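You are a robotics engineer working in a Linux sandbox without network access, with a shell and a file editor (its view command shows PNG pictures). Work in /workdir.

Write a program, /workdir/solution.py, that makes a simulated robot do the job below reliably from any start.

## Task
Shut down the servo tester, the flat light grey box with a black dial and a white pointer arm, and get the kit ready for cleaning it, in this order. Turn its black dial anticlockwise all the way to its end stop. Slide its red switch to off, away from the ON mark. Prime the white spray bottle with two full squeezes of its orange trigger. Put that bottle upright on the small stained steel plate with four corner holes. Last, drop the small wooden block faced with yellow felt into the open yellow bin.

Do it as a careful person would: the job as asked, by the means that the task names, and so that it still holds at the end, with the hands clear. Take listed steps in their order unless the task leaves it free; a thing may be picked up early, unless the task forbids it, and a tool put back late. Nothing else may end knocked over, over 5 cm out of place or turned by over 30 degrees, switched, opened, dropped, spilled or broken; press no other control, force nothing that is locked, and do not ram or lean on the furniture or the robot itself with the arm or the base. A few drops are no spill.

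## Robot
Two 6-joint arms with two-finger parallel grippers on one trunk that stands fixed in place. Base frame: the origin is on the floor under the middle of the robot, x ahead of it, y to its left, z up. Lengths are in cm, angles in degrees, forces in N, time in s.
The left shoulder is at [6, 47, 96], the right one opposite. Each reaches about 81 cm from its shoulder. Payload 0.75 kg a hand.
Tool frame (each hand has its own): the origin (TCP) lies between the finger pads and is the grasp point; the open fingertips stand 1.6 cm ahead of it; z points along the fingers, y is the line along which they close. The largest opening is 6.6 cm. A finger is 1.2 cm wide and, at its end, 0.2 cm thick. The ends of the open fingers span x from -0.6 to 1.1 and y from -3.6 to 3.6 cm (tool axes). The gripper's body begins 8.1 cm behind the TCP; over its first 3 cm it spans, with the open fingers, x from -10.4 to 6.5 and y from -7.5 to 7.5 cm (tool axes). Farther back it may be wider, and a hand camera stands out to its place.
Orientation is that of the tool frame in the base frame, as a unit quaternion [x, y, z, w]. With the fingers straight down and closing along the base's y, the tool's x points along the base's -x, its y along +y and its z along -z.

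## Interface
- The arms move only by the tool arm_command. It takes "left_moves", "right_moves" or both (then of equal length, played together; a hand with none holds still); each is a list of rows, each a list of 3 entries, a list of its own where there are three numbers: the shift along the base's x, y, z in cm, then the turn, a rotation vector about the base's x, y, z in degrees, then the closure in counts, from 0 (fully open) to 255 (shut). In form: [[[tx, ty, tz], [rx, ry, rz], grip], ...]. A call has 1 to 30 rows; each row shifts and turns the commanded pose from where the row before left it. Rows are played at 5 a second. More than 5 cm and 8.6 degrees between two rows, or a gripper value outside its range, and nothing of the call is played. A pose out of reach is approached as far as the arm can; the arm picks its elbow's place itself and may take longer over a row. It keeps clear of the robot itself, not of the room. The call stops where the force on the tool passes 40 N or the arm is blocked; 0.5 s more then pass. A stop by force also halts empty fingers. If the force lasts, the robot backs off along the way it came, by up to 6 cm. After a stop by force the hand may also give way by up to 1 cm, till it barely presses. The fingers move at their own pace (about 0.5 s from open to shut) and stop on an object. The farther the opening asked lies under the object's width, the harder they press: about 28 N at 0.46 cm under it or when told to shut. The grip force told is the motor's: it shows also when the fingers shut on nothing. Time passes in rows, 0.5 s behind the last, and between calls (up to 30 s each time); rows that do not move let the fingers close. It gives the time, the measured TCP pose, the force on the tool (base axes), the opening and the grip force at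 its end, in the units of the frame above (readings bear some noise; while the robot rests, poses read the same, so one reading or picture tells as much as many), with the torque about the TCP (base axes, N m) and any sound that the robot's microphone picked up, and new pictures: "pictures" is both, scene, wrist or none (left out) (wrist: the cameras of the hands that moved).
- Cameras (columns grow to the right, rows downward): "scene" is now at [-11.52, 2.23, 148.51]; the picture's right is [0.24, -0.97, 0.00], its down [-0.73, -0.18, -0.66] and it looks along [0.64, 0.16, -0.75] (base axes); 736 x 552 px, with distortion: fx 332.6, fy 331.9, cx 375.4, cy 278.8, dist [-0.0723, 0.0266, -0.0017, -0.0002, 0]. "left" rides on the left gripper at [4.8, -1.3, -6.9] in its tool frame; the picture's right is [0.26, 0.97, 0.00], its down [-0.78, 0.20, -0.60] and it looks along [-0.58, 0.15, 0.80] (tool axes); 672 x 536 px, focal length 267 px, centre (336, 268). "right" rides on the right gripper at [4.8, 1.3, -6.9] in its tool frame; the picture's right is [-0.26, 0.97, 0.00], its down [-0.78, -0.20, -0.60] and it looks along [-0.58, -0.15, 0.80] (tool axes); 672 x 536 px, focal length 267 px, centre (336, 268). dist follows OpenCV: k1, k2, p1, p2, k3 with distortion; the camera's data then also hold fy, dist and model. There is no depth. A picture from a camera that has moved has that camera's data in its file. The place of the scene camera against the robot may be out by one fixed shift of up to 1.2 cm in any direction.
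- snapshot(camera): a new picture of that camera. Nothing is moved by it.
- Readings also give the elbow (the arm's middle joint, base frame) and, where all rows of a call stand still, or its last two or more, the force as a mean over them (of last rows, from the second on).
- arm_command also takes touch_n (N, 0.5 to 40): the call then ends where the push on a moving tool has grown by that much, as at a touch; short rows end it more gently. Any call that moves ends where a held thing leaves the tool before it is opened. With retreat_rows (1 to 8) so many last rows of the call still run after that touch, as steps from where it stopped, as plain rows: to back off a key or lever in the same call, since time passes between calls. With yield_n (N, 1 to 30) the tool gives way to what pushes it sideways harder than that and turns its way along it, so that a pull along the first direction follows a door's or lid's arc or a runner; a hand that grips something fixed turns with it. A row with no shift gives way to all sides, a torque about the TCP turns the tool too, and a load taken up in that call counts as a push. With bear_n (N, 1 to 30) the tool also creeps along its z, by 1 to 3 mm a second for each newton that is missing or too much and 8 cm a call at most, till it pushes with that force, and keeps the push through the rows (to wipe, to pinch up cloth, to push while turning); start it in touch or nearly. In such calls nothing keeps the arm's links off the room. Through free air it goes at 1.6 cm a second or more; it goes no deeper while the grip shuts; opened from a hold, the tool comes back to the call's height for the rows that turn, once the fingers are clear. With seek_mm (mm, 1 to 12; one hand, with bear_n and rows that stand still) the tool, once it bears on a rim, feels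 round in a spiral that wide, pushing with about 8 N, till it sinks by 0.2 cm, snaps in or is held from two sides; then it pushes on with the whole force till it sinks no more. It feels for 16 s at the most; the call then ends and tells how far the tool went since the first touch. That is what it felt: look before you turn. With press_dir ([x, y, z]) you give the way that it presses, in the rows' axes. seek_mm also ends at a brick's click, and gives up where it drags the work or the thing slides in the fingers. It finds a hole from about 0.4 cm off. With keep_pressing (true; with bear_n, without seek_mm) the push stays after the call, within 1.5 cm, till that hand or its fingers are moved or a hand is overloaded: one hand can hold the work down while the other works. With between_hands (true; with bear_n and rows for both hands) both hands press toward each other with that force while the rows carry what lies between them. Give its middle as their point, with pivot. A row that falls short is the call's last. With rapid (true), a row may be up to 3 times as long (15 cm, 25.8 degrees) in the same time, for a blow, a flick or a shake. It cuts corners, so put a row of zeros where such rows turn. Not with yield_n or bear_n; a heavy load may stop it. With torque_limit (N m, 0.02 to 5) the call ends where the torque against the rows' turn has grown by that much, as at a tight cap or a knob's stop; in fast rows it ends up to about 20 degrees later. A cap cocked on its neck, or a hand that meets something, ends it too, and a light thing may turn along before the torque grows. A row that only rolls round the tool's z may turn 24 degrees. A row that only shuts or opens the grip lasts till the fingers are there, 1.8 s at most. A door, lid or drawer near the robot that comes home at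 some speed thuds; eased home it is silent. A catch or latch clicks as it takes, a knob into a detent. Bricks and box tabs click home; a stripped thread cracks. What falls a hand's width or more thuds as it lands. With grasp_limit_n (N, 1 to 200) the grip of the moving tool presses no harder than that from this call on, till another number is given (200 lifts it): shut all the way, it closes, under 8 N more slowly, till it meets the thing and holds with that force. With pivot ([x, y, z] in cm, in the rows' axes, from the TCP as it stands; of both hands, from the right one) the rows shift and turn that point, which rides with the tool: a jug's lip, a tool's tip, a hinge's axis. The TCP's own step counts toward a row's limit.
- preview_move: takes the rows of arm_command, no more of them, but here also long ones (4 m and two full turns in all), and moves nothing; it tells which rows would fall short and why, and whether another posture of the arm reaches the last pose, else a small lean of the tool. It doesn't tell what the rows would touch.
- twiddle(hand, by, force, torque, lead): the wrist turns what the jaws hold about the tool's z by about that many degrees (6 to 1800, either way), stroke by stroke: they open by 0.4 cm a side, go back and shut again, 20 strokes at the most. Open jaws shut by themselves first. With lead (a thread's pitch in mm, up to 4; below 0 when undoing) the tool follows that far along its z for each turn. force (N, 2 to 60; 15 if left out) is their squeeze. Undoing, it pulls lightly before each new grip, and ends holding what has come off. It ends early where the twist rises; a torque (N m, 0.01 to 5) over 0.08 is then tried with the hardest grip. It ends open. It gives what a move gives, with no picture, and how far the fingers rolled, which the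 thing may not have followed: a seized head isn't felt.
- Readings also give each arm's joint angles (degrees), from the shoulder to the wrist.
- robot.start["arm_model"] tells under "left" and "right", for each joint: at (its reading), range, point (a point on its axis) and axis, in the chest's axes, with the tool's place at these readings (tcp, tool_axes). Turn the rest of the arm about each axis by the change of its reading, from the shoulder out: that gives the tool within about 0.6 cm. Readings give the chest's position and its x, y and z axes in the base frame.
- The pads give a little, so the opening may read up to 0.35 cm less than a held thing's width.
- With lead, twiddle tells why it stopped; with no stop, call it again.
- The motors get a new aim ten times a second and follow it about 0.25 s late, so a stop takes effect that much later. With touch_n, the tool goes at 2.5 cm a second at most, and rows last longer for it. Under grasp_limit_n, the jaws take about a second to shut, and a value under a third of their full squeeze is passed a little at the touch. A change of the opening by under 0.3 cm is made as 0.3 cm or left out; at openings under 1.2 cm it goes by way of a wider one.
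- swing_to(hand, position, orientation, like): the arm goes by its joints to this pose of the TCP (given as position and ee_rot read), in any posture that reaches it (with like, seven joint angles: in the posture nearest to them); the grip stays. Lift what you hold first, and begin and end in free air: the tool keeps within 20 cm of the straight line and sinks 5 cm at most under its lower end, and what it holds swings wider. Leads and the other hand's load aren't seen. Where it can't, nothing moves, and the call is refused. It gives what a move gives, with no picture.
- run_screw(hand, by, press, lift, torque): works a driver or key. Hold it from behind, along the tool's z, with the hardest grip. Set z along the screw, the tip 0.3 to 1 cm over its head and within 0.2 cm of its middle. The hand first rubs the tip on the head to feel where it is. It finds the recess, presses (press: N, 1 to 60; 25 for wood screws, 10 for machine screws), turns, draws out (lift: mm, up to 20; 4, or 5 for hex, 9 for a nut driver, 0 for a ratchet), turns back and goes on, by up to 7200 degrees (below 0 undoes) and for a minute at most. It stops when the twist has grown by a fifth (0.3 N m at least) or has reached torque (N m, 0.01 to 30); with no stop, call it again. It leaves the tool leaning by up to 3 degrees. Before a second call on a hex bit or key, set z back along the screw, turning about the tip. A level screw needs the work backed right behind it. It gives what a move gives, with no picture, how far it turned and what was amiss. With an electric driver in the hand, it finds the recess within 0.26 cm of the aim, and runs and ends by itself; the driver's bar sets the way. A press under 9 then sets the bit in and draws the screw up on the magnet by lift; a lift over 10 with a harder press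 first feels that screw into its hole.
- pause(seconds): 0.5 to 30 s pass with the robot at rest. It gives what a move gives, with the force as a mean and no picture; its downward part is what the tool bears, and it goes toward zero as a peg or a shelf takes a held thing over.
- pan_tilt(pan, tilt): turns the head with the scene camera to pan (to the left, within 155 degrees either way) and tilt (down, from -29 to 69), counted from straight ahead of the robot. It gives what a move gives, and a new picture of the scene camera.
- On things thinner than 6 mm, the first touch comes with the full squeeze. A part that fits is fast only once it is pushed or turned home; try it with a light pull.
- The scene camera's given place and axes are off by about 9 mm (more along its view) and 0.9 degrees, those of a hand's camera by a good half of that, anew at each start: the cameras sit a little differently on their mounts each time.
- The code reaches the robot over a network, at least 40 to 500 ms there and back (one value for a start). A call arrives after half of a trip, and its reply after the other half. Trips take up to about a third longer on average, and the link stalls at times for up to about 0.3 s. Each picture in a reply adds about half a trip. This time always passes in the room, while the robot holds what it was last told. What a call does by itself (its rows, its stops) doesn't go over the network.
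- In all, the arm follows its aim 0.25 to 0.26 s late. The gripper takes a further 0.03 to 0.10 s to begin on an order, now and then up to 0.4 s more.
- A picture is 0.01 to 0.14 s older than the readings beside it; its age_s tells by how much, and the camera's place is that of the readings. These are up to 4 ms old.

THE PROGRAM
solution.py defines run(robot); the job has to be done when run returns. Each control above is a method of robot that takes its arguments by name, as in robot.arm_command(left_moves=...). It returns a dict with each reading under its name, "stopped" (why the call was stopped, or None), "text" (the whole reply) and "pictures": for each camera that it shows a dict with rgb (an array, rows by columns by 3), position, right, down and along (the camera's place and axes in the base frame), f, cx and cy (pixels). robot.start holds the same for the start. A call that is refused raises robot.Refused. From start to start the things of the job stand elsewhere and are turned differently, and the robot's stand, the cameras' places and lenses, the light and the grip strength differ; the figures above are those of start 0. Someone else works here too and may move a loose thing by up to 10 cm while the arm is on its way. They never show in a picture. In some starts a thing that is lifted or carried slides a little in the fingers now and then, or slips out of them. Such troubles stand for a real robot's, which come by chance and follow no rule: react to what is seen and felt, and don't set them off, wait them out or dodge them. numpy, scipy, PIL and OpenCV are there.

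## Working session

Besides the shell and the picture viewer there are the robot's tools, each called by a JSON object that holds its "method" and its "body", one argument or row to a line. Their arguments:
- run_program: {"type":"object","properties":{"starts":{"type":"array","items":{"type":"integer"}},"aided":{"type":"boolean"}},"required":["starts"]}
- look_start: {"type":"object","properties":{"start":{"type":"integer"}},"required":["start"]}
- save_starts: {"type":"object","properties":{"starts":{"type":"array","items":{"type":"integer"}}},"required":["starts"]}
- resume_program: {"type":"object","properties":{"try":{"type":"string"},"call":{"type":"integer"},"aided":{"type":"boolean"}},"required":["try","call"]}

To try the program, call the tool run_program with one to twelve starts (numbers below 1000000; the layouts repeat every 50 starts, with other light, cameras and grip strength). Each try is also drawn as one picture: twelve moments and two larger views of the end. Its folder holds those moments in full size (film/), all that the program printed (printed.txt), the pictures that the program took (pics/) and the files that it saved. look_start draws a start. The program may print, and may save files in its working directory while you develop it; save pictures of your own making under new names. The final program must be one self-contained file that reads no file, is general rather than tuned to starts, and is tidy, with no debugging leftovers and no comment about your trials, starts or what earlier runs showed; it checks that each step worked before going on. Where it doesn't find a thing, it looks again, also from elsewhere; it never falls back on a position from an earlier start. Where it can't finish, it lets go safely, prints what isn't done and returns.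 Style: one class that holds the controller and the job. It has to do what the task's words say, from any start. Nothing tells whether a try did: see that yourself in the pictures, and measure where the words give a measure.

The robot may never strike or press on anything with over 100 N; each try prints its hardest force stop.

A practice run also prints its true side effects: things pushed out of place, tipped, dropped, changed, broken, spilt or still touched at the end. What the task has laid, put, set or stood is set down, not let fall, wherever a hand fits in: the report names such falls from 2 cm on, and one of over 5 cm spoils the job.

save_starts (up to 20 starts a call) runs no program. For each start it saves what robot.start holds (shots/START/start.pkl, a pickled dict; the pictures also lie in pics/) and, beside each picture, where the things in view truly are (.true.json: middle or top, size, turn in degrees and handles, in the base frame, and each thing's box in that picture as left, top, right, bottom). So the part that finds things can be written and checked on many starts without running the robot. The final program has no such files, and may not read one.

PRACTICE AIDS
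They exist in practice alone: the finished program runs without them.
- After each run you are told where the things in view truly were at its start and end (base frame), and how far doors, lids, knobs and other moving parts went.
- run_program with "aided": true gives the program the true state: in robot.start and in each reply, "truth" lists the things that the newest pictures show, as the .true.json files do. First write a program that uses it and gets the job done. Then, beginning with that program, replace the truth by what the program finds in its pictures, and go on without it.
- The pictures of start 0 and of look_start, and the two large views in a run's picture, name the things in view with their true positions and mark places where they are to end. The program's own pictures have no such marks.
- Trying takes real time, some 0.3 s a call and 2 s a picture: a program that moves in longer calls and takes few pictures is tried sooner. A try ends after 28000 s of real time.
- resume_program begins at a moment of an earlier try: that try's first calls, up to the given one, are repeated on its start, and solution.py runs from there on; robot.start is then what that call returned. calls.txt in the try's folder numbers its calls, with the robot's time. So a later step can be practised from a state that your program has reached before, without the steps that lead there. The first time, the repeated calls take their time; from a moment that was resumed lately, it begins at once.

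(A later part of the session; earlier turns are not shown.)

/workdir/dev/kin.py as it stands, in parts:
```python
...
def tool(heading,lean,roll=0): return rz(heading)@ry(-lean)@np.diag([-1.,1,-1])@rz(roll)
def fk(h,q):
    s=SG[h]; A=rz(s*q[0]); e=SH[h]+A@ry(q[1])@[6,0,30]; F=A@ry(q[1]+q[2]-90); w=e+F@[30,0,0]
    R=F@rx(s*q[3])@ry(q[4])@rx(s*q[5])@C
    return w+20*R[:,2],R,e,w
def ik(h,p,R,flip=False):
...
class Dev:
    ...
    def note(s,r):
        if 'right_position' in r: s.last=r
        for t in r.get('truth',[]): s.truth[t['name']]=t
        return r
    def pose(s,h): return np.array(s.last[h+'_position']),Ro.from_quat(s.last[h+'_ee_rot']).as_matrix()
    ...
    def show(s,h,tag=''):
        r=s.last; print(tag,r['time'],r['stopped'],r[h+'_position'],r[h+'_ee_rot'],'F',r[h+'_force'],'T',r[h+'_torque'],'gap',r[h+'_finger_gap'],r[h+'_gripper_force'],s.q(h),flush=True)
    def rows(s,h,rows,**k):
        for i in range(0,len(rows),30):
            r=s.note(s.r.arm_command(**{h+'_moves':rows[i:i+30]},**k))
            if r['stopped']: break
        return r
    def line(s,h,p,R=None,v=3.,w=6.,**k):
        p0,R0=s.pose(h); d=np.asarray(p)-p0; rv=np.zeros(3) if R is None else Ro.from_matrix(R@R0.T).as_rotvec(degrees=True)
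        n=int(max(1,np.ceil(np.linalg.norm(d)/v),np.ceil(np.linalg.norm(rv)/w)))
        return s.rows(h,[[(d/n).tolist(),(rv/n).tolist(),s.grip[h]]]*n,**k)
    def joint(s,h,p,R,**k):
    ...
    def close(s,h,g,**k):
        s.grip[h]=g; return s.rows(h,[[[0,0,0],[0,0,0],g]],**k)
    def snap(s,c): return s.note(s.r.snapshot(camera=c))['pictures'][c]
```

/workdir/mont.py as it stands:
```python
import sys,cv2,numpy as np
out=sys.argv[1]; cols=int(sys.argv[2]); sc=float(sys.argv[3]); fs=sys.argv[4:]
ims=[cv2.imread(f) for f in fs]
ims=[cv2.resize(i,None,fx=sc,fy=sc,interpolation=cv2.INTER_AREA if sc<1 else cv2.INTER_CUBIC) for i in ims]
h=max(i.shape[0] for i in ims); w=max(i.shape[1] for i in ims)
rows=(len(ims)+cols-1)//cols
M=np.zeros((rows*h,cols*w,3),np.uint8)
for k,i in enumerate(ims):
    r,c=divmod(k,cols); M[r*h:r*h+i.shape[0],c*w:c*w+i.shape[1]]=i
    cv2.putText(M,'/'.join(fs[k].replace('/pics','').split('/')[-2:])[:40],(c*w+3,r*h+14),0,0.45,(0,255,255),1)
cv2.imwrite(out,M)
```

View /workdir/start0/pics/000_scene.png

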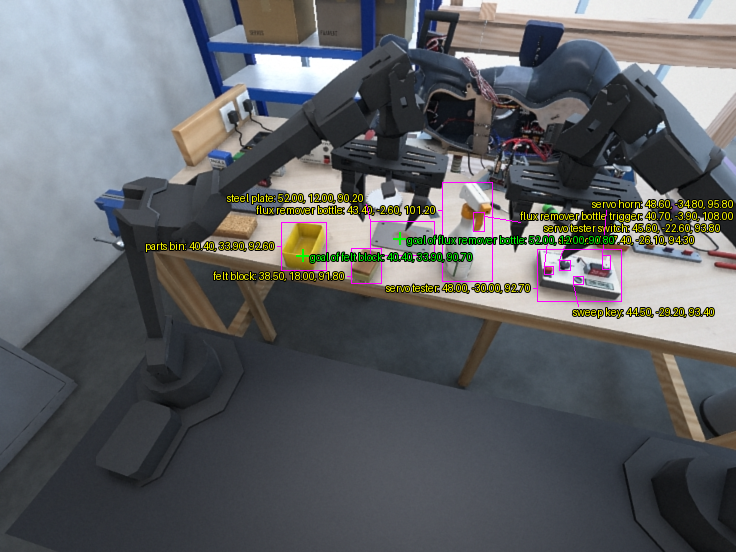

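```bash
cd /workdir; python mont.py m.png 3 0.8 shots/1/pics/000_scene.png shots/2/pics/000_scene.png shots/5/pics/000_scene.png shots/9/pics/000_scene.png shots/24/pics/000_scene.png shots/29/pics/000_scene.png; cat shots/0/pics/000_scene.true.json | head -120; ls runs/004_start8 runs/004_start8/pics | head -80
```

```text
{"time_s": 0.0, "things": [{"name": "servo dial", "centre": [47.4, -26.1, 94.3], "handles": [[47.4, -26.1, 94.6]], "moves": "turns", "axis": [0.0, 0.0, -1.0], "pivot": [47.4, -26.1, 93.2], "now": 80.0, "shut_open": [0.0, 120.0], "box": [559, 260, 570, 270]}, {"name": "servo tester switch", "centre": [45.6, -22.6, 93.8], "handles": [[45.6, -22.6, 93.9]], "moves": "slides", "axis": [1.0, 0.0, 0.0], "now": 1.0, "shut_open": [0.0, 1.0], "box": [544, 266, 553, 274]}, {"name": "flux remover bottle trigger", "centre": [40.7, -3.9, 108.0], "handles": [[40.0, -4.2, 107.5]], "moves": "turns", "axis": [0.43, -0.9, 0.0], "pivot": [41.0, -3.7, 110.3], "now": -0.0, "shut_open": [0.0, 20.0], "box": [473, 212, 484, 231]}, {"name": "flux remover bottle", "centre": [43.4, -2.6, 101.2], "size": [9.9, 5.2, 22.5], "yaw": 25.0, "tilt": 0, "foot_top_z": [90.0, 112.5], "box": [442, 182, 492, 281]}, {"name": "steel plate", "centre": [52.0, 12.0, 90.2], "size": [14.7, 9.7, 0.5], "yaw": -90.0, "tilt": 0, "foot_top_z": [90.0, 90.5], "box": [370, 221, 434, 255]}, {"name": "felt block", "centre": [38.5, 18.0, 91.8], "size": [7.0, 4.5, 3.7], "yaw": -8.0, "tilt": 0, "foot_top_z": [90.0, 93.7], "box": [351, 248, 381, 283]}, {"name": "parts bin", "centre": [40.4, 33.9, 92.6], "size": [11.2, 7.2, 5.2], "yaw": -176.0, "tilt": 0, "foot_top_z": [90.0, 95.2], "box": [281, 222, 326, 270]}, {"name": "sweep key", "centre": [44.5, -29.2, 93.4], "handles": [[44.5, -29.2, 93.5]], "moves": "slides",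 "axis": [0.0, 0.0, -1.0], "now": -0.0, "shut_open": [0.0, 0.2], "box": [573, 276, 583, 284]}, {"name": "servo tester", "centre": [48.0, -30.0, 92.7], "size": [17.0, 10.0, 5.4], "yaw": -90.0, "tilt": 0, "foot_top_z": [90.0, 95.4], "box": [537, 249, 621, 301]}, {"name": "servo horn", "centre": [48.6, -34.8, 95.8], "moves": "turns", "axis": [0.0, 0.0, -1.0], "pivot": [47.8, -34.5, 95.4], "now": 20.1, "shut_open": [-70.0, 70.0], "box": [602, 255, 610, 269]}]}runs/004_start8:
calls.txt
film
film.png
pics
printed.txt
solution.py

runs/004_start8/pics:
000_left.json
000_left.png
000_right.json
000_right.png
000_scene.json
000_scene.png
002_right.json
002_right.png
004_right.json
004_right.png
007_right.json
007_right.png
009_right.json
009_right.png
012_right.json
012_right.png
015_right.json
015_right.png
017_right.json
017_right.png
020_right.json
020_right.png
022_right.json
022_right.png
024_right.json
024_right.png
027_right.json
027_right.png
030_right.json
030_right.png
034_right.json
034_right.png
036_right.json
036_right.png
038_right.json
038_right.png
041_right.json
041_right.png
043_right.json
043_right.png
046_right.json
046_right.png
048_right.json
048_right.png
051_right.json
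051_right.png
053_right.json
053_right.png
```

View /workdir/m.png

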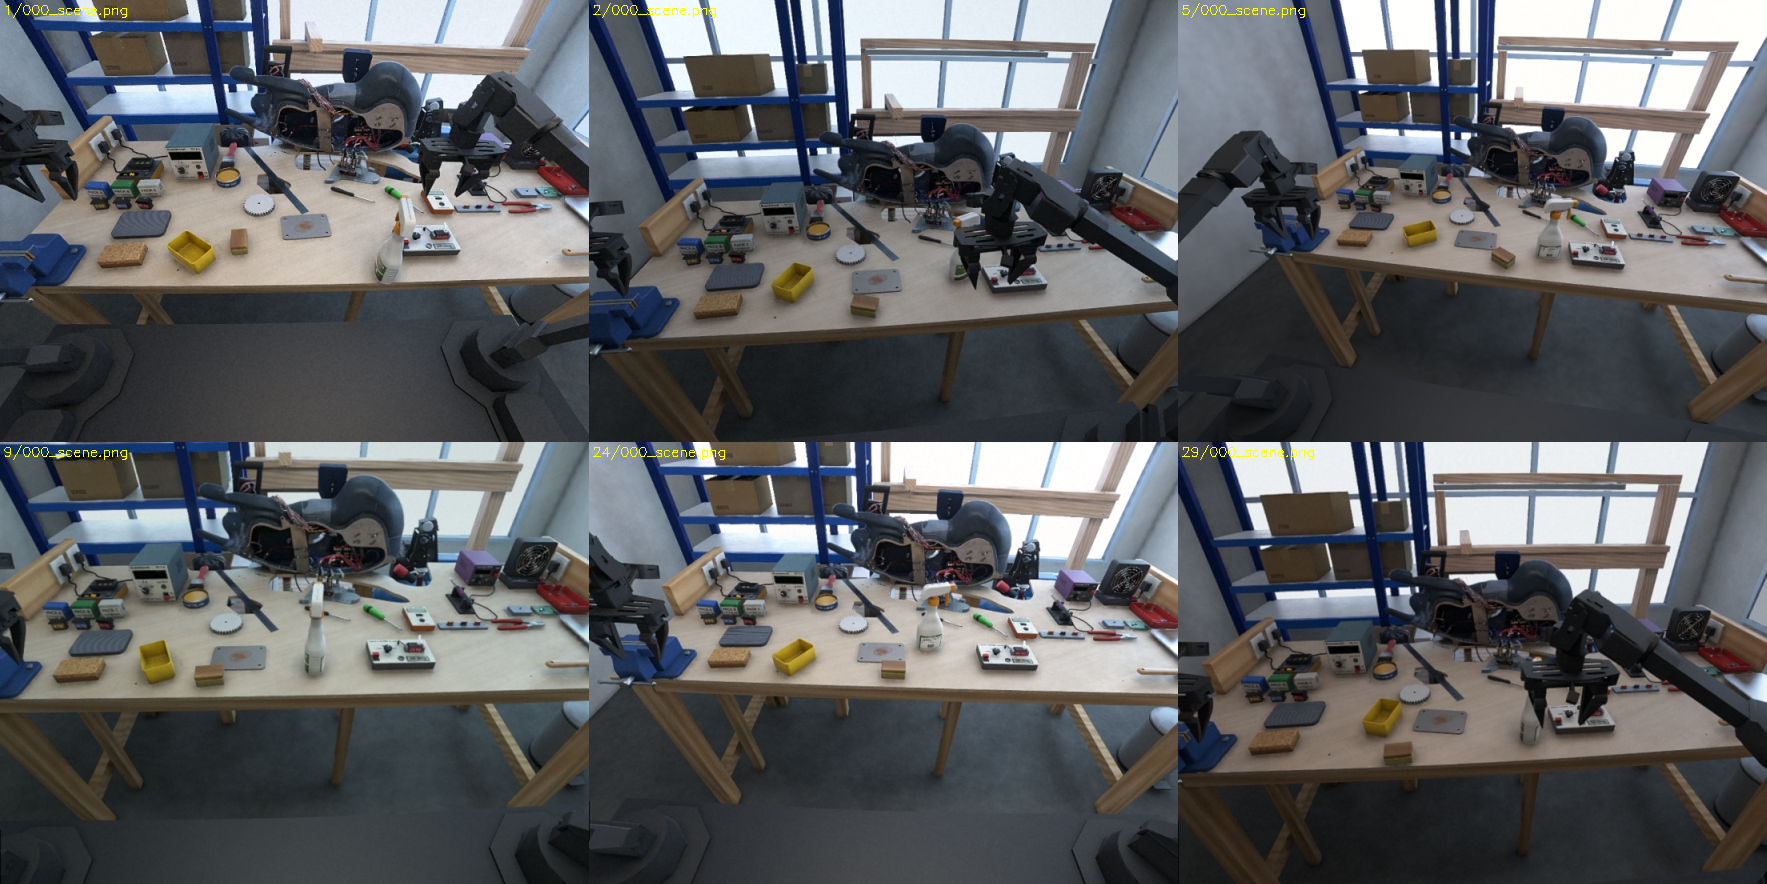

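```bash
cd /workdir; cat >> dev/kin.py <<'EOF'
def _swing(D,h,p,R):
    q=ik(h,p,R); D.note(D.r.swing_to(hand=h,position=list(p),orientation=Ro.from_matrix(R).as_quat().tolist(),like=np.insert(q,2,0).tolist()))
def _settle(D,h,p,R,n=3):
    for i in range(n):
        D.line(h,p,R)
        if np.linalg.norm(D.pose(h)[0]-p)<.12: break
def _tell(D,tag,*names):
    D.snap('scene')
    for n in names:
        t=D.truth[n]; print('   ',tag,n,t['centre'],{k:t[k] for k in ('now','yaw','tilt') if k in t},flush=True)
Dev.swing=_swing; Dev.settle=_settle; Dev.tell=_tell
def counts(gap): return int(np.clip((6.59-gap)/0.0258,0,255))
EOF
cat > solution.py <<'EOF'
import sys; sys.path.insert(0,'/workdir/dev')
from kin import *
def run(robot):
    D=Dev(robot); h='right'
    D.swing(h,[25,-50,112],tool(0,20)); D.snap('scene')
    dial=np.array(D.truth['servo dial']['centre']); sw=np.array(D.truth['servo tester switch']['centre'])
    R=tool(-40,0); D.grip[h]=counts(4.2)
    D.joint(h,[dial[0],dial[1],101],R); D.settle(h,np.array([dial[0],dial[1],99]),R); D.snap(h)
    D.settle(h,np.array([dial[0],dial[1],95.3]),R); D.show(h,'down'); D.snap(h)
    D.close(h,255,grasp_limit_n=8); D.show(h,'closed'); D.snap(h)
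    D.tell('closed','servo dial','servo tester','servo horn')
    for i in range(8):
        r=D.rows(h,[[[0,0,0],[0,0,5],255]]*3,pictures='wrist'); D.show(h,'turn %d'%i); print(r['text'][-200:] if 'sound' in r['text'] else '', D.truth['servo dial']['now'],D.truth['servo tester']['yaw'],D.truth['servo tester']['centre'])
    D.close(h,counts(4)); D.show(h,'open'); D.snap(h)
    D.line(h,[dial[0],dial[1],101]); D.snap(h); D.tell('up','servo dial','servo tester','servo horn')
    R=tool(0,0); D.grip[h]=counts(3.5)
    D.joint(h,[sw[0],sw[1],100],R); D.settle(h,np.array([sw[0],sw[1],98]),R); D.snap(h)
    D.grip[h]=255
    D.settle(h,np.array([sw[0]+2.2,sw[1],98]),R); D.snap(h)
    D.settle(h,np.array([sw[0]+2.2,sw[1],95.3]),R); D.show(h,'sw down'); D.snap(h)
    for i in range(10):
        r=D.rows(h,[[[-.4,0,0],[0,0,0],255]],pictures='wrist'); D.show(h,'push %d'%i); print(r['text'][-200:] if 'sound' in r['text'] else '', D.truth['servo tester switch']['now'],D.truth['servo tester']['yaw'],D.truth['servo tester']['centre'])
    D.line(h,D.pose(h)[0]+[1,0,6]); D.snap(h); D.tell('up','servo dial','servo tester','servo tester switch')
    print(r['text'])
EOF
```

```text
(no output)
```

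{"method": "run_program", "body": {
  "starts": [8],
  "aided": true
}}

```text
start 8: the program ran to its end; ended at 48 s after 52 calls; force stops 0; side effects: none; picture: runs/006_start8/film.png
truly, at the start (base frame, cm): servo dial middle [42.4, -31.1, 94.3], turned to 80.0 degrees (shut 0.0, open 120.0); servo tester switch middle [40.6, -27.6, 93.8], slid to 1.0 (shut 0.0, open 1.0); flux remover bottle trigger middle [47.3, -6.0, 108.0], turned to -0.0 degrees (shut 0.0, open 20.0); flux remover bottle middle [47.3, -9.1, 101.2], turned -90.0 degrees; steel plate middle [46.1, 5.9, 90.2], turned -77.0 degrees; felt block middle [34.0, 7.3, 91.8], turned -83.0 degrees; parts bin middle [37.2, 32.4, 92.6], turned -72.0 degrees; sanding block middle [39.0, 51.0, 91.5], turned -85.0 degrees; sweep key middle [39.5, -34.2, 93.4], slid to -0.0 (shut 0.0, open 0.2); vice jaw middle [31.1, 72.0, 97.0], slid to 0.0 (shut 0.0, open 8.0); servo tester middle [43.0, -35.0, 92.7], turned -90.0 degrees; servo horn middle [43.6, -39.8, 95.8], turned to 20.1 degrees (shut -70.0, open 70.0); vice screw bar middle [23.6, 72.0, 94.6], turned to 0.0 degrees (shut 0.0, open 200.0); printed panel middle [52.0, 51.0, 90.6], turned -87.0 degrees; servo middle [60.6, 53.0, 92.0], turned -96.0 degrees; servo middle [60.6, 60.5, 92.0], turned -88.0 degrees
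truly, at the end (base frame, cm): servo dial middle [40.6, -31.1, 94.3], turned to 0.0 degrees (shut 0.0, open 120.0); servo tester switch middle [37.2, -28.2, 93.8], slid to -0.0 (shut 0.0, open 1.0); flux remover bottle trigger middle [47.3, -6.0, 108.0], turned to -0.0 degrees (shut 0.0, open 20.0); flux remover bottle middle [47.3, -9.1, 101.2], turned -90.0 degrees; steel plate middle [46.1, 5.9, 90.2], turned -77.0 degrees; felt block middle [34.0, 7.3, 91.8], turned -83.0 degrees; parts bin middle [37.2, 32.4, 92.6], turned -72.0 degrees; sweep key middle [38.3, -34.7, 93.4], slid to -0.0 (shut 0.0, open 0.2); servo tester middle [41.9, -34.9, 92.7], turned -79.0 degrees; servo horn middle [42.9, -38.5, 95.8], turned to -60.0 degrees (shut -70.0, open 70.0); sanding block middle [39.0, 51.0, 91.5], turned -85.0 degrees; screwdriver middle [62.3, -34.8, 91.0], turned -145.0 degrees; fuse tester middle [61.0, -46.0, 91.6], turned -90.0 degrees; vice jaw middle [31.1, 72.0, 97.0], slid to 0.0 (shut 0.0, open 8.0); screwdriver middle [65.6, -17.3, 90.6], turned -119.0 degrees; vice screw bar middle [23.6, 72.0, 94.6], turned to 0.0 degrees (shut 0.0, open 200.0)
truly, parts that move: servo dial turns from 0 (shut) to 120 (open) degrees: 80 at the start, -0 to 80 on the way, 0 at the end; servo tester switch slides from 0 (shut) to 10 (open) mm: 10 at the start, -0 to 10 on the way, -0 at the end; flux remover bottle trigger turns from 0 (shut) to 20 (open) degrees: -0 at the start, -0 to -0 on the way, -0 at the end; sweep key slides from 0 (shut) to 2 (open) mm: -0 at the start, -0 to -0 on the way, -0 at the end; vice jaw slides from 0 (shut) to 80 (open) mm: 0 at the start, 0 to 0 on the way, 0 at the end; servo horn turns from -70 (shut) to 70 (open) degrees: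 20.1 at the start, -60 to 20.1 on the way, -60 at the end; vice screw bar turns from 0 (shut) to 200 (open) degrees: 0 at the start, 0 to 0 on the way, 0 at the end; test key slides from 0 (shut) to 2 (open) mm: -0 at the start, -0 to -0 on the way, -0 at the end
72.7 27.9]
 1.0 -87.0 [42.9, -35.1, 92.7]
push 2 39.8 None [42.09, -27.69, 94.79] [-0.001, 1.0, -0.003, 0.0] F [20.1, 7.9, 7.6] T [0.0, 0.23, 0.02] gap 0.0 10.0 [28.3 12.8 95.  -0.3 72.4 28.2]
 1.0 -86.0 [42.9, -35.1, 92.7]
push 3 40.7 None [41.79, -27.72, 94.78] [-0.001, 1.0, -0.003, 0.002] F [19.8, 6.7, 9.3] T [-0.11, 0.29, -0.01] gap 0.0 10.2 [28.5 12.2 95.9 -0.4 72.  28.5]
 1.0 -86.0 [42.8, -35.1, 92.7]
push 4 41.6 None [41.36, -27.74, 94.82] [-0.001, 1.0, -0.004, 0.001] F [19.6, 6.4, 6.7] T [-0.03, 0.29, 0.03] gap 0.0 9.4 [28.8 11.6 96.8 -0.5 71.9 28.7]
 0.95 -85.0 [42.7, -35.1, 92.7]
push 5 42.5 None [40.94, -27.76, 94.8] [-0.002, 1.0, -0.004, 0.0] F [20.1, 7.4, 7.6] T [-0.08, 0.29, 0.05] gap 0.0 9.6 [29.1 11.  97.6 -0.5 71.7 29. ]
 0.89 -84.0 [42.5, -35.0, 92.7]
push 6 43.5 None [40.54, -27.76, 94.79] [-0.001, 1.0, -0.004, 0.0] F [20.8, 6.7, 7.6] T [-0.09, 0.3, 0.03] gap 0.0 9.7 [29.3 10.3 98.5 -0.5 71.5 29.3]
 0.79 -83.0 [42.3, -35.0, 92.7]
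push 7 44.4 None [40.1, -27.79, 94.79] [-0.001, 1.0, -0.005, 0.0] F [20.1, 7.2, 7.1] T [-0.1, 0.24, 0.04] gap 0.0 10.2 [29.6  9.7 99.4 -0.5 71.3 29.6]
 0.6 -82.0 [42.2, -34.9, 92.7]
push 8 45.3 None [39.73, -27.81, 94.8] [0.0, 1.0, -0.004, 0.001] F [20.0, 6.6, 8.0] T [-0.11, 0.29, 0.02] gap 0.0 9.6 [ 29.9   8.9 100.4  -0.5  70.8  30. ]
 0.35 -81.0 [42.1, -34.9, 92.7]
push 9 46.2 None [39.38, -27.84, 94.81] [-0.001, 1.0, -0.004, 0.001] F [19.3, 5.4, 7.8] T [-0.03, 0.21, 0.02] gap 0.0 9.8 [ 30.1   8.4 101.2  -0.5  70.6  30.2]
 0.01 -81.0 [42.1, -34.9, 92.7]
    up servo dial [40.6, -31.1, 94.3] {'now': 0.0}
    up servo tester [41.9, -34.9, 92.7] {'yaw': -79.0, 'tilt': 0}
    up servo tester switch [37.2, -28.2, 93.8] {'now': -0.0}
time: 46.2
left_position: [30.0, 46.96, 116.38]
left_ee_rot: [-0.001, 1.0, 0.0, -0.004]
left_force: [-0.4, -1.6, -0.6]
left_torque: [-0.02, -0.01, -0.02]
left_finger_gap: 6.61
left_gripper_force: 0.0
left_joint angles: [0.1, -18.9, 0.0, 89.4, 0.0, 110.1, 0.1]
left_elbow: [1.9, 47.0, 126.3]
right_position: [39.38, -27.84, 94.81]
right_ee_rot: [-0.001, 1.0, -0.004, 0.001]
right_force: [19.3, 5.4, 7.8]
right_torque: [-0.03, 0.21, 0.02]
right_finger_gap: 0.0
right_gripper_force: 9.8
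right_joint angles: [30.1, 8.4, 0.0, 101.2, -0.5, 70.6, 30.2]
right_elbow: [14.89, -41.83, 124.82]
right joints allow a turn about the tool's z of: [140.0, -200.0]
chest position: [0.02, -0.01, 95.99]
chest axes: [[1.0, 0.0, -0.0001], [0.0, 1.0, 0.0], [0.0001, 0.0, 1.0]]
head pan, tilt: [6.5, 47.4]
heard: click
```

```bash
cd /workdir; cat runs/006_start8/printed.txt | head -60; ls runs/006_start8/pics | grep right.png | tr '\n' ' '
```

```text
down 9.3 None [42.42, -31.18, 95.31] [0.34, 0.94, 0.003, 0.002] F [1.8, -0.3, 6.5] T [-0.09, 0.32, 0.0] gap 4.2 0.1 [23.5  9.9 98.   0.1 71.7 63.2]
closed 11.7 None [42.39, -31.18, 95.02] [0.34, 0.941, 0.0, 0.001] F [0.3, -0.7, 3.8] T [-0.03, 0.31, 0.01] gap 2.2 6.6 [23.6 10.3 98.1 -0.1 71.6 63.3]
    closed servo dial [42.3, -31.1, 94.3] {'now': 79.7}
    closed servo tester [43.0, -35.0, 92.7] {'yaw': -90.0, 'tilt': 0}
    closed servo horn [43.6, -39.8, 95.8] {'now': 19.9}
turn 0 13.4 None [42.38, -31.17, 94.99] [0.219, 0.976, -0.001, 0.001] F [-1.1, -0.9, 1.7] T [0.11, -0.02, -0.04] gap 2.17 6.8 [23.6 10.3 98.2 -0.1 71.6 48.8]
 65.2 -90.0 [43.0, -35.0, 92.7]
turn 1 14.7 None [42.38, -31.17, 94.99] [0.091, 0.996, 0.001, 0.0] F [-1.8, -0.4, 0.8] T [0.08, -0.05, -0.06] gap 2.17 6.7 [23.5 10.3 98.2  0.1 71.6 34. ]
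 50.4 -90.0 [43.0, -35.0, 92.7]
turn 2 16.0 None [42.39, -31.17, 94.98] [-0.037, 0.999, 0.0, 0.0] F [-0.3, 0.5, 3.4] T [-0.01, 0.16, -0.07] gap 2.17 6.6 [23.5 10.3 98.2  0.1 71.6 19.1]
 35.5 -90.0 [43.0, -35.0, 92.7]
turn 3 17.3 None [42.34, -31.18, 94.98] [-0.169, 0.986, 0.001, -0.002] F [-0.5, -0.7, 3.8] T [0.05, 0.2, -0.08] gap 2.17 6.0 [23.4 10.3 98.1  0.2 71.7  3.8]
 20.6 -90.0 [42.9, -35.0, 92.7]
turn 4 18.6 None [42.34, -31.18, 94.98] [-0.298, 0.955, 0.001, -0.001] F [-2.7, -0.7, 1.6] T [0.18, -0.19, -0.08] gap 2.17 6.2 [ 23.4  10.3  98.1   0.2  71.8 -11.3]
 5.4 -90.0 [42.9, -35.0, 92.7]
turn 5 19.9 None [42.34, -31.17, 94.97] [-0.418, 0.908, 0.002, -0.002] F [-2.1, -1.1, 0.8] T [0.15, -0.22, -0.12] gap 2.2 5.8 [ 23.5  10.3  98.1   0.2  71.8 -26.1]
 -0.0 -89.0 [42.9, -35.1, 92.7]
turn 6 21.2 None [42.16, -31.17, 94.96] [-0.532, 0.847, 0.006, -0.004] F [-5.1, -1.4, 1.3] T [0.01, -0.04, -0.15] gap 2.2 6.6 [ 23.4  10.4  98.1   0.5  72.2 -41.1]
 -0.0 -87.0 [42.9, -35.1, 92.7]
turn 7 22.5 None [42.15, -31.16, 94.92] [-0.638, 0.77, 0.006, -0.005] F [-6.4, -2.0, 2.5] T [0.11, -0.19, -0.11] gap 2.17 5.9 [ 23.4  10.4  98.1   0.5  72.2 -56.1]
 -0.0 -87.0 [42.9, -35.1, 92.7]
open 23.6 None [42.15, -31.18, 94.92] [-0.642, 0.767, 0.006, -0.005] F [-6.1, -1.9, -0.3] T [0.2, -0.23, -0.08] gap 4.06 0.1 [ 23.4  10.5  98.1   0.4  72.2 -56.6]
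    up servo dial [42.1, -31.3, 94.3] {'now': 0.0}
    up servo tester [42.9, -35.1, 92.7] {'yaw': -87.0, 'tilt': 0}
    up servo horn [43.4, -38.8, 95.8] {'now': -59.9}
sw down 37.0 None [42.74, -27.63, 95.12] [0.001, 1.0, -0.001, -0.002] F [4.1, 0.5, 5.5] T [-0.05, 0.33, -0.08] gap 0.0 10.1 [27.8 13.7 93.1  0.  73.5 27.8]
push 0 38.0 None [42.4, -27.62, 94.8] [-0.002, 1.0, -0.003, -0.006] F [7.7, 2.7, 6.8] T [-0.09, 0.36, -0.03] gap 0.0 9.4 [28.  13.7 93.7  0.  73.4 27.8]
 1.0 -87.0 [42.9, -35.1, 92.7]
push 1 38.9 None [42.38, -27.63, 94.8] [-0.002, 1.0, -0.002, -0.001] F [19.0, 8.3, 8.1] T [-0.02, 0.28, 0.0] gap 0.0 10.2 [28.1 13.3 94.2 -0.1 72.7 27.9]
 1.0 -87.0 [42.9, -35.1, 92.7]
push 2 39.8 None [42.09, -27.69, 94.79] [-0.001, 1.0, -0.003, 0.0] F [20.1, 7.9, 7.6] T [0.0, 0.23, 0.02] gap 0.0 10.0 [28.3 12.8 95.  -0.3 72.4 28.2]
 1.0 -86.0 [42.9, -35.1, 92.7]
push 3 40.7 None [41.79, -27.72, 94.78] [-0.001, 1.0, -0.003, 0.002] F [19.8, 6.7, 9.3] T [-0.11, 0.29, -0.01] gap 0.0 10.2 [28.5 12.2 95.9 -0.4 72.  28.5]
 1.0 -86.0 [42.8, -35.1, 92.7]
push 4 41.6 None [41.36, -27.74, 94.82] [-0.001, 1.0, -0.004, 0.001] F [19.6, 6.4, 6.7] T [-0.03, 0.29, 0.03] gap 0.0 9.4 [28.8 11.6 96.8 -0.5 71.9 28.7]
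 0.95 -85.0 [42.7, -35.1, 92.7]
push 5 42.5 None [40.94, -27.76, 94.8] [-0.002, 1.0, -0.004, 0.0] F [20.1, 7.4, 7.6] T [-0.08, 0.29, 0.05] gap 0.0 9.6 [29.1 11.  97.6 -0.5 71.7 29. ]
 0.89 -84.0 [42.5, -35.0, 92.7]
push 6 43.5 None [40.54, -27.76, 94.79] [-0.001, 1.0, -0.004, 0.0] F [20.8, 6.7, 7.6] T [-0.09, 0.3, 0.03] gap 0.0 9.7 [29.3 10.3 98.5 -0.5 71.5 29.3]
 0.79 -83.0 [42.3, -35.0, 92.7]
push 7 44.4 None [40.1, -27.79, 94.79] [-0.001, 1.0, -0.005, 0.0] F [20.1, 7.2, 7.1] T [-0.1, 0.24, 0.04] gap 0.0 10.2 [29.6  9.7 99.4 -0.5 71.3 29.6]
 0.6 -82.0 [42.2, -34.9, 92.7]
push 8 45.3 None [39.73, -27.81, 94.8] [0.0, 1.0, -0.004, 0.001] F [20.0, 6.6, 8.0] T [-0.11, 0.29, 0.02] gap 0.0 9.6 [ 29.9   8.9 100.4  -0.5  70.8  30. ]
 0.35 -81.0 [42.1, -34.9, 92.7]
push 9 46.2 None [39.38, -27.84, 94.81] [-0.001, 1.0, -0.004, 0.001] F [19.3, 5.4, 7.8] T [-0.03, 0.21, 0.02] gap 0.0 9.8 [ 30.1   8.4 101.2  -0.5  70.6  30.2]
 0.01 -81.0 [42.1, -34.9, 92.7]
    up servo dial [40.6, -31.1, 94.3] {'now': 0.0}
    up servo tester [41.9, -34.9, 92.7] {'yaw': -79.0, 'tilt': 0}
    up servo tester switch [37.2, -28.2, 93.8] {'now': -0.0}
time: 46.2
left_position: [30.0, 46.96, 116.38]
left_ee_rot: [-0.001, 1.0, 0.0, -0.004]
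left_force: [-0.4, -1.6, -0.6]
left_torque: [-0.02, -0.01, -0.02]
left_finger_gap: 6.61
left_gripper_force: 0.0
left_joint angles: [0.1, -18.9, 0.0, 89.4, 0.0, 110.1, 0.1]
left_elbow: [1.9, 47.0, 126.3]
right_position: [39.38, -27.84, 94.81]
right_ee_rot: [-0.001, 1.0, -0.004, 0.001]
000_right.png 008_right.png 011_right.png 013_right.png 015_right.png 016_right.png 017_right.png 018_right.png 020_right.png 021_right.png 022_right.png 023_right.png 026_right.png 028_right.png 035_right.png 039_right.png 044_right.png 045_right.png 046_right.png 047_right.png 048_right.png 049_right.png 051_right.png 052_right.png 053_right.png 054_right.png 055_right.png 058_right.png 
```

View /workdir/runs/006_start8/film.png

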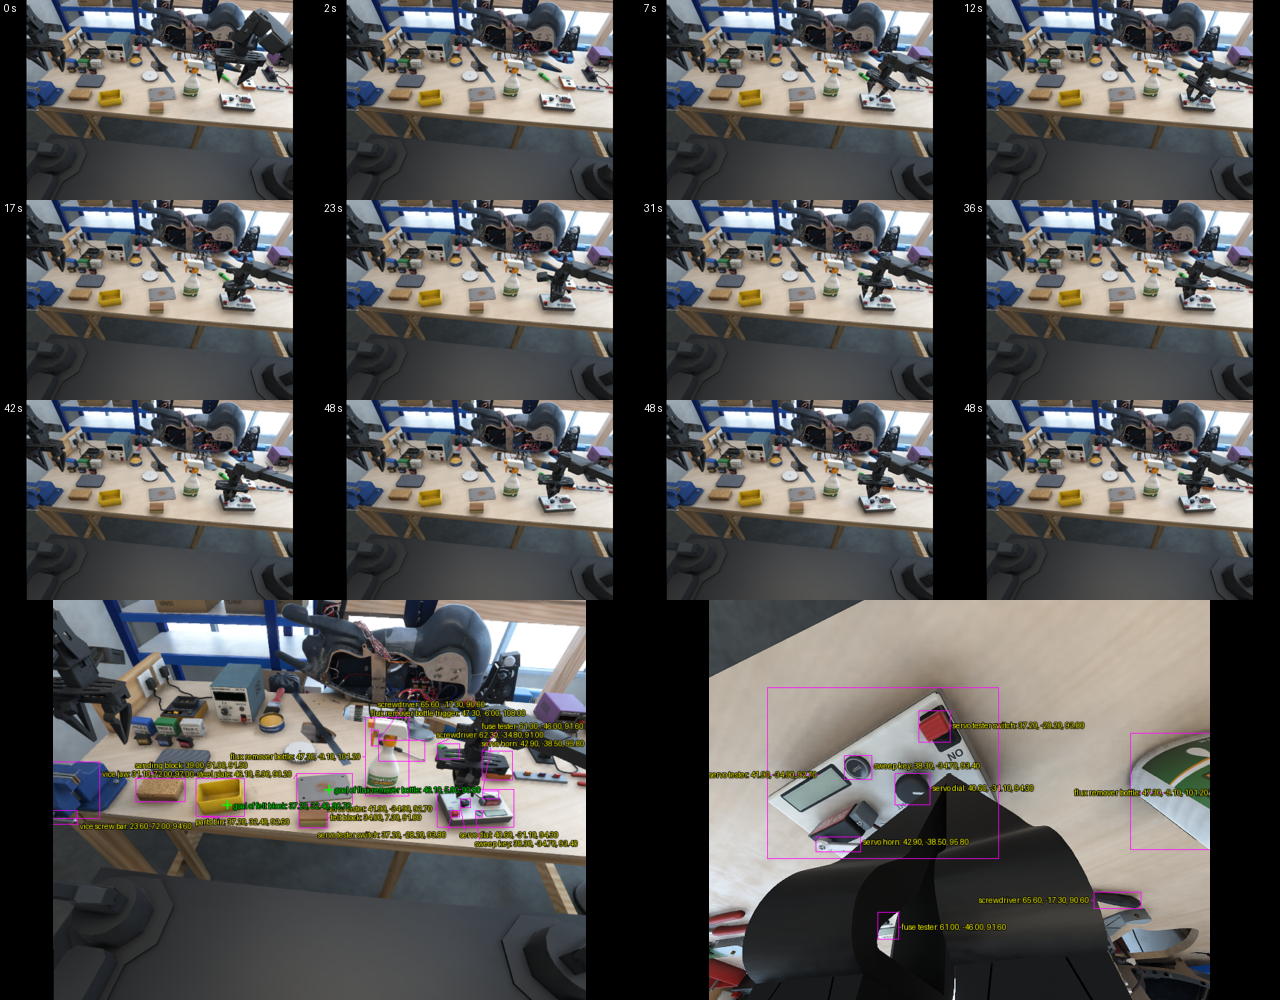

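```bash
cd /workdir; tail -50 runs/005_start25/printed.txt; cat > solution.py <<'EOF'
import sys,pickle; sys.path.insert(0,'/workdir/dev')
from kin import *
def run(robot):
    D=Dev(robot); log=[]; rng=np.random.default_rng(1)
    for h,p,R in (('right',[32,-45,104],tool(0,0)),('right',[58,-45,104],tool(0,25)),('left',[40,40,112],tool(-20,80)),('left',[25,50,112],tool(0,60))):
        D.swing(h,p,R); q0=ik(h,np.array(p,float),R); qc=q0.copy(); log.append((h,'swing',D.last['time'],qc,D.q(h),D.last[h+'_force'],D.pose(h)))
        for i in range(30):
            if i%5==4 or i==0:
                D.note(robot.pause(seconds=3)); log.append((h,'pause',D.last['time'],qc,D.q(h),D.last[h+'_force'],D.pose(h))); continue
            q1=q0+rng.uniform(-1,1,6)*(2.5 if i<18 else 1.2); a=fk(h,qc); b=fk(h,q1); qc=q1; n=3 if i%2 else 6
            D.rows(h,[[((b[0]-a[0])/n).tolist(),(Ro.from_matrix(b[1]@a[1].T).as_rotvec(degrees=True)/n).tolist(),0]]*n)
            log.append((h,'move',D.last['time'],qc,D.q(h),D.last[h+'_force'],D.pose(h)))
    pickle.dump(log,open('log.pkl','wb'))
EOF
```

```text
swing 17.2 None [49.72, -39.87, 107.4] [-0.075, 0.82, 0.051, 0.566] F [-10.0, -1.5, -2.3] T [0.13, -0.13, 0.02] gap 6.6 0.0 [   8.4  -14.6  128.3  146.5    3.4 -147.3]
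 want [ 50. -40. 108.] [   8.3  -14.8  127.7  152.     3.3 -152.6]
0 1 [-0.23  0.09  0.66 -0.99 -0.1   0.99] [-8.5, -2.6, -1.5]
0 1 [-0.41  0.06  0.69 -3.08  0.02  2.73] [-7.4, -1.7, 0.1]
0 1 [-0.13  0.1   0.57 -0.56 -0.23  0.61] [-7.7, -1.8, -1.5]
0 -1 [-0.14  0.13  0.67 -3.97  0.34  4.02] [-7.0, 0.2, 2.0]
0 -1 [ 0.11  0.11  0.6  -5.72 -0.09  5.66] [-5.9, 0.0, -1.0]
0 -1 [ 0.05  0.16  0.5  -6.33 -0.02  6.11] [-7.1, -2.6, -1.3]
0 -1 [ 0.08  0.17  0.44 -6.73 -0.14  6.65] [-9.0, -1.4, -1.4]
0 1 [-0.24  0.15  0.52  0.49 -0.16 -0.84] [-6.2, -0.7, -0.1]
1 1 [-0.17  0.11  0.5  -0.83 -0.02  0.66] [-7.3, -1.6, 0.4]
1 1 [-0.14  0.02  0.45 -5.42 -0.09  5.42] [-6.9, 0.6, 1.7]
1 1 [-0.08  0.04  0.36 -2.71 -0.31  2.66] [-7.0, -2.4, 0.7]
1 -1 [-0.18  0.75  0.34 -6.01 -0.18  6.13] [0.7, -0.7, -1.8]
1 -1 [-0.2   1.44  0.42 -4.13  0.02  4.23] [6.6, -1.2, -3.4]
1 -1 [-0.2   1.67  0.28 -4.74 -0.4   4.71] [5.1, -2.6, -6.6]
1 -1 [-0.09  1.58  0.29 -5.48 -0.6   5.63] [7.4, -1.1, -4.3]
1 1 [-0.13  0.73  0.31 -4.08 -0.32  4.09] [-0.6, -1.5, -2.8]
2 1 [ 0.15  0.71 -0.25  4.51 -0.6  -4.41] [5.3, 0.0, 1.7]
2 1 [ 0.08  0.72  0.07  0.82 -0.02 -1.05] [6.0, 1.9, 4.0]
2 1 [ 0.    0.76 -0.02 -4.57  0.06  4.63] [5.4, 3.2, 3.0]
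2 -1 [-0.01  0.75  0.73 -3.09  0.04  3.09] [-4.9, -0.5, -2.3]
2 -1 [-0.06  0.69  0.77 -4.04  0.02  3.98] [-5.5, -3.0, -4.8]
2 -1 [-0.15  0.72  0.63 -8.39 -0.11  8.18] [-6.9, -2.3, -3.1]
2 -1 [-0.08  0.77  0.5  -2.96 -0.27  2.7 ] [-6.5, -2.8, -4.9]
2 1 [-0.08  0.77 -0.1  -2.76 -0.03  2.72] [6.1, 3.3, 4.8]
3 1 [-0.17  0.77 -0.09 -4.71 -0.07  4.48] [5.3, 2.6, 3.3]
3 1 [-0.1   0.74 -0.11 -4.46 -0.36  4.04] [5.1, 1.9, 2.6]
3 1 [-0.07  0.73 -0.07 -3.78 -0.32  3.37] [7.6, 2.2, 3.9]
3 -1 [-0.1   0.72 -0.08 -3.77 -0.38  4.02] [3.3, 0.8, 0.3]
3 -1 [-0.09  0.73 -0.01 -1.48 -0.28  1.57] [4.2, 1.4, 2.1]
3 -1 [-0.12  0.65  0.07 -1.85 -0.28  1.93] [3.0, 1.4, 2.9]
3 -1 [-0.21  0.64  0.04 -3.48 -0.29  3.53] [3.0, -0.1, 1.1]
3 1 [-0.08  0.64  0.14 -2.44 -0.22  2.19] [4.5, 2.2, 3.1]
4 1 [-0.08  0.7   0.09 -3.36 -0.79  3.28] [2.3, 1.0, 2.3]
4 1 [-0.04  0.72  0.12 -4.07 -0.67  3.71] [4.3, 2.2, 1.7]
4 1 [ 0.03  0.74  0.18 -0.06 -0.39  0.14] [3.9, 1.4, 2.6]
4 -1 [-0.12  0.7   0.25 -1.06 -0.03  1.04] [6.4, 0.5, -0.2]
4 -1 [-0.19  0.7   0.23 -1.75  0.17  1.76] [2.9, -0.1, -0.6]
4 -1 [-0.27  0.69  0.13 -4.74  0.06  4.89] [2.8, -0.2, -0.7]
4 -1 [-0.16  0.64  0.05 -6.34  0.11  6.16] [2.0, 0.1, 0.9]
4 1 [-0.    0.66  0.17 -3.59 -0.47  3.8 ] [7.2, 3.1, 3.6]
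5 1 [-0.    0.64  0.28  1.98 -0.11 -1.95] [7.0, 2.5, 3.6]
5 1 [-0.01  0.64  0.27  2.63 -0.21 -2.76] [3.3, 0.2, -0.8]
5 1 [-0.02  0.63  0.34  1.98 -0.12 -2.47] [4.8, 1.3, 1.4]
5 -1 [ 0.12  0.65  0.32  3.25 -0.13 -3.11] [5.0, 1.9, 3.2]
5 -1 [ 0.08  0.64  0.27  0.44 -0.15 -0.15] [0.8, -0.5, 1.1]
5 -1 [ 0.06  0.64  0.24 -2.29 -0.23  2.74] [1.2, 0.4, 0.1]
5 -1 [-0.06  0.63  0.27 -3.31 -0.18  3.23] [0.4, -1.3, -2.7]
5 1 [ 0.06  0.65  0.33  4.72 -0.26 -4.78] [-0.7, -2.3, -1.6]
```

{"method": "run_program", "body": {
  "starts": [8,3],
  "aided": true
}}

```text
start 8: the program ran to its end; ended at 252 s after 124 calls; force stops 0; side effects: none; picture: runs/007_start8/film.png
truly, at the start (base frame, cm): servo dial middle [42.4, -31.1, 94.3], turned to 80.0 degrees (shut 0.0, open 120.0); servo tester switch middle [40.6, -27.6, 93.8], slid to 1.0 (shut 0.0, open 1.0); flux remover bottle trigger middle [47.3, -6.0, 108.0], turned to -0.0 degrees (shut 0.0, open 20.0); flux remover bottle middle [47.3, -9.1, 101.2], turned -90.0 degrees; steel plate middle [46.1, 5.9, 90.2], turned -77.0 degrees; felt block middle [34.0, 7.3, 91.8], turned -83.0 degrees; parts bin middle [37.2, 32.4, 92.6], turned -72.0 degrees; sanding block middle [39.0, 51.0, 91.5], turned -85.0 degrees; sweep key middle [39.5, -34.2, 93.4], slid to -0.0 (shut 0.0, open 0.2); vice jaw middle [31.1, 72.0, 97.0], slid to 0.0 (shut 0.0, open 8.0); servo tester middle [43.0, -35.0, 92.7], turned -90.0 degrees; servo horn middle [43.6, -39.8, 95.8], turned to 20.1 degrees (shut -70.0, open 70.0); vice screw bar middle [23.6, 72.0, 94.6], turned to 0.0 degrees (shut 0.0, open 200.0); printed panel middle [52.0, 51.0, 90.6], turned -87.0 degrees; servo middle [60.6, 53.0, 92.0], turned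 -96.0 degrees; servo middle [60.6, 60.5, 92.0], turned -88.0 degrees
truly, at the end (base frame, cm): servo dial middle [42.4, -31.1, 94.3], turned to 80.0 degrees (shut 0.0, open 120.0); servo tester switch middle [40.6, -27.6, 93.8], slid to 1.0 (shut 0.0, open 1.0); flux remover bottle trigger middle [47.3, -6.0, 108.0], turned to -0.0 degrees (shut 0.0, open 20.0); flux remover bottle middle [47.3, -9.1, 101.2], turned -90.0 degrees; steel plate middle [46.1, 5.9, 90.2], turned -77.0 degrees; felt block middle [34.0, 7.3, 91.8], turned -83.0 degrees; parts bin middle [37.2, 32.4, 92.6], turned -72.0 degrees; test key middle [57.9, -46.0, 93.0], slid to -0.0 (shut 0.0, open 0.2); fuse tester middle [61.0, -46.0, 91.6], turned -90.0 degrees; spare fuse middle [58.0, -55.5, 91.8], turned -90.0 degrees; servo horn middle [43.6, -39.8, 95.8], turned to 20.0 degrees (shut -70.0, open 70.0); spare fuse middle [58.0, -60.0, 91.8], turned -90.0 degrees; screwdriver middle [62.3, -34.8, 91.0], turned -145.0 degrees; servo tester middle [43.0, -35.0, 92.7], turned -90.0 degrees; spare fuse middle [58.0, -64.5, 91.8], turned -90.0 degrees; sweep key middle [39.5, -34.2, 93.4], slid to -0.0 (shut 0.0, open 0.2)
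truly, parts that move: servo dial turns from 0 (shut) to 120 (open) degrees: 80 at the start, 80 to 80 on the way, 80 at the end; servo tester switch slides from 0 (shut) to 10 (open) mm: 10 at the start, 10 to 10 on the way, 10 at the end; flux remover bottle trigger turns from 0 (shut) to 20 (open) degrees: -0 at the start, -0 to -0 on the way, -0 at the end; sweep key slides from 0 (shut) to 2 (open) mm: -0 at the start, -0 to -0 on the way, -0 at the end; vice jaw slides from 0 (shut) to 80 (open) mm: 0 at the start, 0 to 0 on the way, 0 at the end; servo horn turns from -70 (shut) to 70 (open) degrees: 20.1 at the start, 20 to 20.1 on the way, 20 at the end; vice screw bar turns from 0 (shut) to 200 (open) degrees: 0 at the start, 0 to 0 on the way, 0 at the end; test key slides from 0 (shut) to 2 (open) mm: -0 at the start, -0 to -0 on the way, -0 at the end

start 3: the program ran to its end; ended at 261 s after 124 calls; force stops 0; side effects: none; picture: runs/007_start3/film.png
truly, at the start (base frame, cm): servo dial middle [42.4, -31.1, 94.3], turned to 80.0 degrees (shut 0.0, open 120.0); servo tester switch middle [40.6, -27.6, 93.8], slid to 1.0 (shut 0.0, open 1.0); flux remover bottle trigger middle [40.3, -6.9, 108.0], turned to -0.0 degrees (shut 0.0, open 20.0); flux remover bottle middle [38.7, -9.5, 101.2], turned -121.0 degrees; steel plate middle [47.0, 7.0, 90.2], turned -90.0 degrees; felt block middle [36.6, 8.6, 91.8], turned -15.0 degrees; parts bin middle [35.6, 25.2, 92.6], turned 98.0 degrees; sanding block middle [39.0, 51.0, 91.5], turned -85.0 degrees; sweep key middle [39.5, -34.2, 93.4], slid to -0.0 (shut 0.0, open 0.2); vice jaw middle [31.1, 72.0, 97.0], slid to 0.0 (shut 0.0, open 8.0); servo horn middle [43.6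, -39.8, 95.8], turned to 20.1 degrees (shut -70.0, open 70.0); servo tester middle [43.0, -35.0, 92.7], turned -90.0 degrees; vice screw bar middle [23.6, 72.0, 94.6], turned to 0.0 degrees (shut 0.0, open 200.0); printed panel middle [52.0, 51.0, 90.6], turned -87.0 degrees; servo middle [60.7, 53.0, 92.0], turned -96.0 degrees; servo middle [60.7, 60.5, 92.0], turned -88.0 degrees
truly, at the end (base frame, cm): servo dial middle [42.4, -31.1, 94.3], turned to 80.0 degrees (shut 0.0, open 120.0); servo tester switch middle [40.6, -27.6, 93.8], slid to 1.0 (shut 0.0, open 1.0); flux remover bottle trigger middle [40.3, -6.9, 108.0], turned to -0.0 degrees (shut 0.0, open 20.0); flux remover bottle middle [38.7, -9.5, 101.2], turned -121.0 degrees; steel plate middle [47.0, 7.0, 90.2], turned -90.0 degrees; felt block middle [36.6, 8.6, 91.8], turned -15.0 degrees; parts bin middle [35.6, 25.2, 92.6], turned 98.0 degrees; test key middle [57.9, -46.0, 93.0], slid to -0.0 (shut 0.0, open 0.2); fuse tester middle [61.0, -46.0, 91.6], turned -90.0 degrees; spare fuse middle [58.0, -55.5, 91.8], turned -90.0 degrees; servo horn middle [43.6, -39.8, 95.8], turned to 20.0 degrees (shut -70.0, open 70.0); spare fuse middle [58.0, -60.0, 91.8], turned -90.0 degrees; screwdriver middle [62.3, -34.8, 91.0], turned -145.0 degrees; servo tester middle [43.0, -35.0, 92.7], turned -90.0 degrees; spare fuse middle [58.0, -64.5, 91.8], turned -90.0 degrees; sweep key middle [39.5, -34.2, 93.4], slid to -0.0 (shut 0.0, open 0.2)
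truly, parts that move: servo dial turns from 0 (shut) to 120 (open) degrees: 80 at the start, 80 to 80 on the way, 80 at the end; servo tester switch slides from 0 (shut) to 10 (open) mm: 10 at the start, 10 to 10 on the way, 10 at the end; flux remover bottle trigger turns from 0 (shut) to 20 (open) degrees: -0 at the start, -0 to -0 on the way, -0 at the end; sweep key slides from 0 (shut) to 2 (open) mm: -0 at the start, -0 to -0 on the way, -0 at the end; vice jaw slides from 0 (shut) to 80 (open) mm: 0 at the start, 0 to 0 on the way, 0 at the end; servo horn turns from -70 (shut) to 70 (open) degrees: 20.1 at the start, 20 to 20.1 on the way, 20 at the end; vice screw bar turns from 0 (shut) to 200 (open) degrees: 0 at the start, 0 to 0 on the way, 0 at the end; test key slides from 0 (shut) to 2 (open) mm: -0 at the start, -0 to -0 on the way, -0 at the end
```

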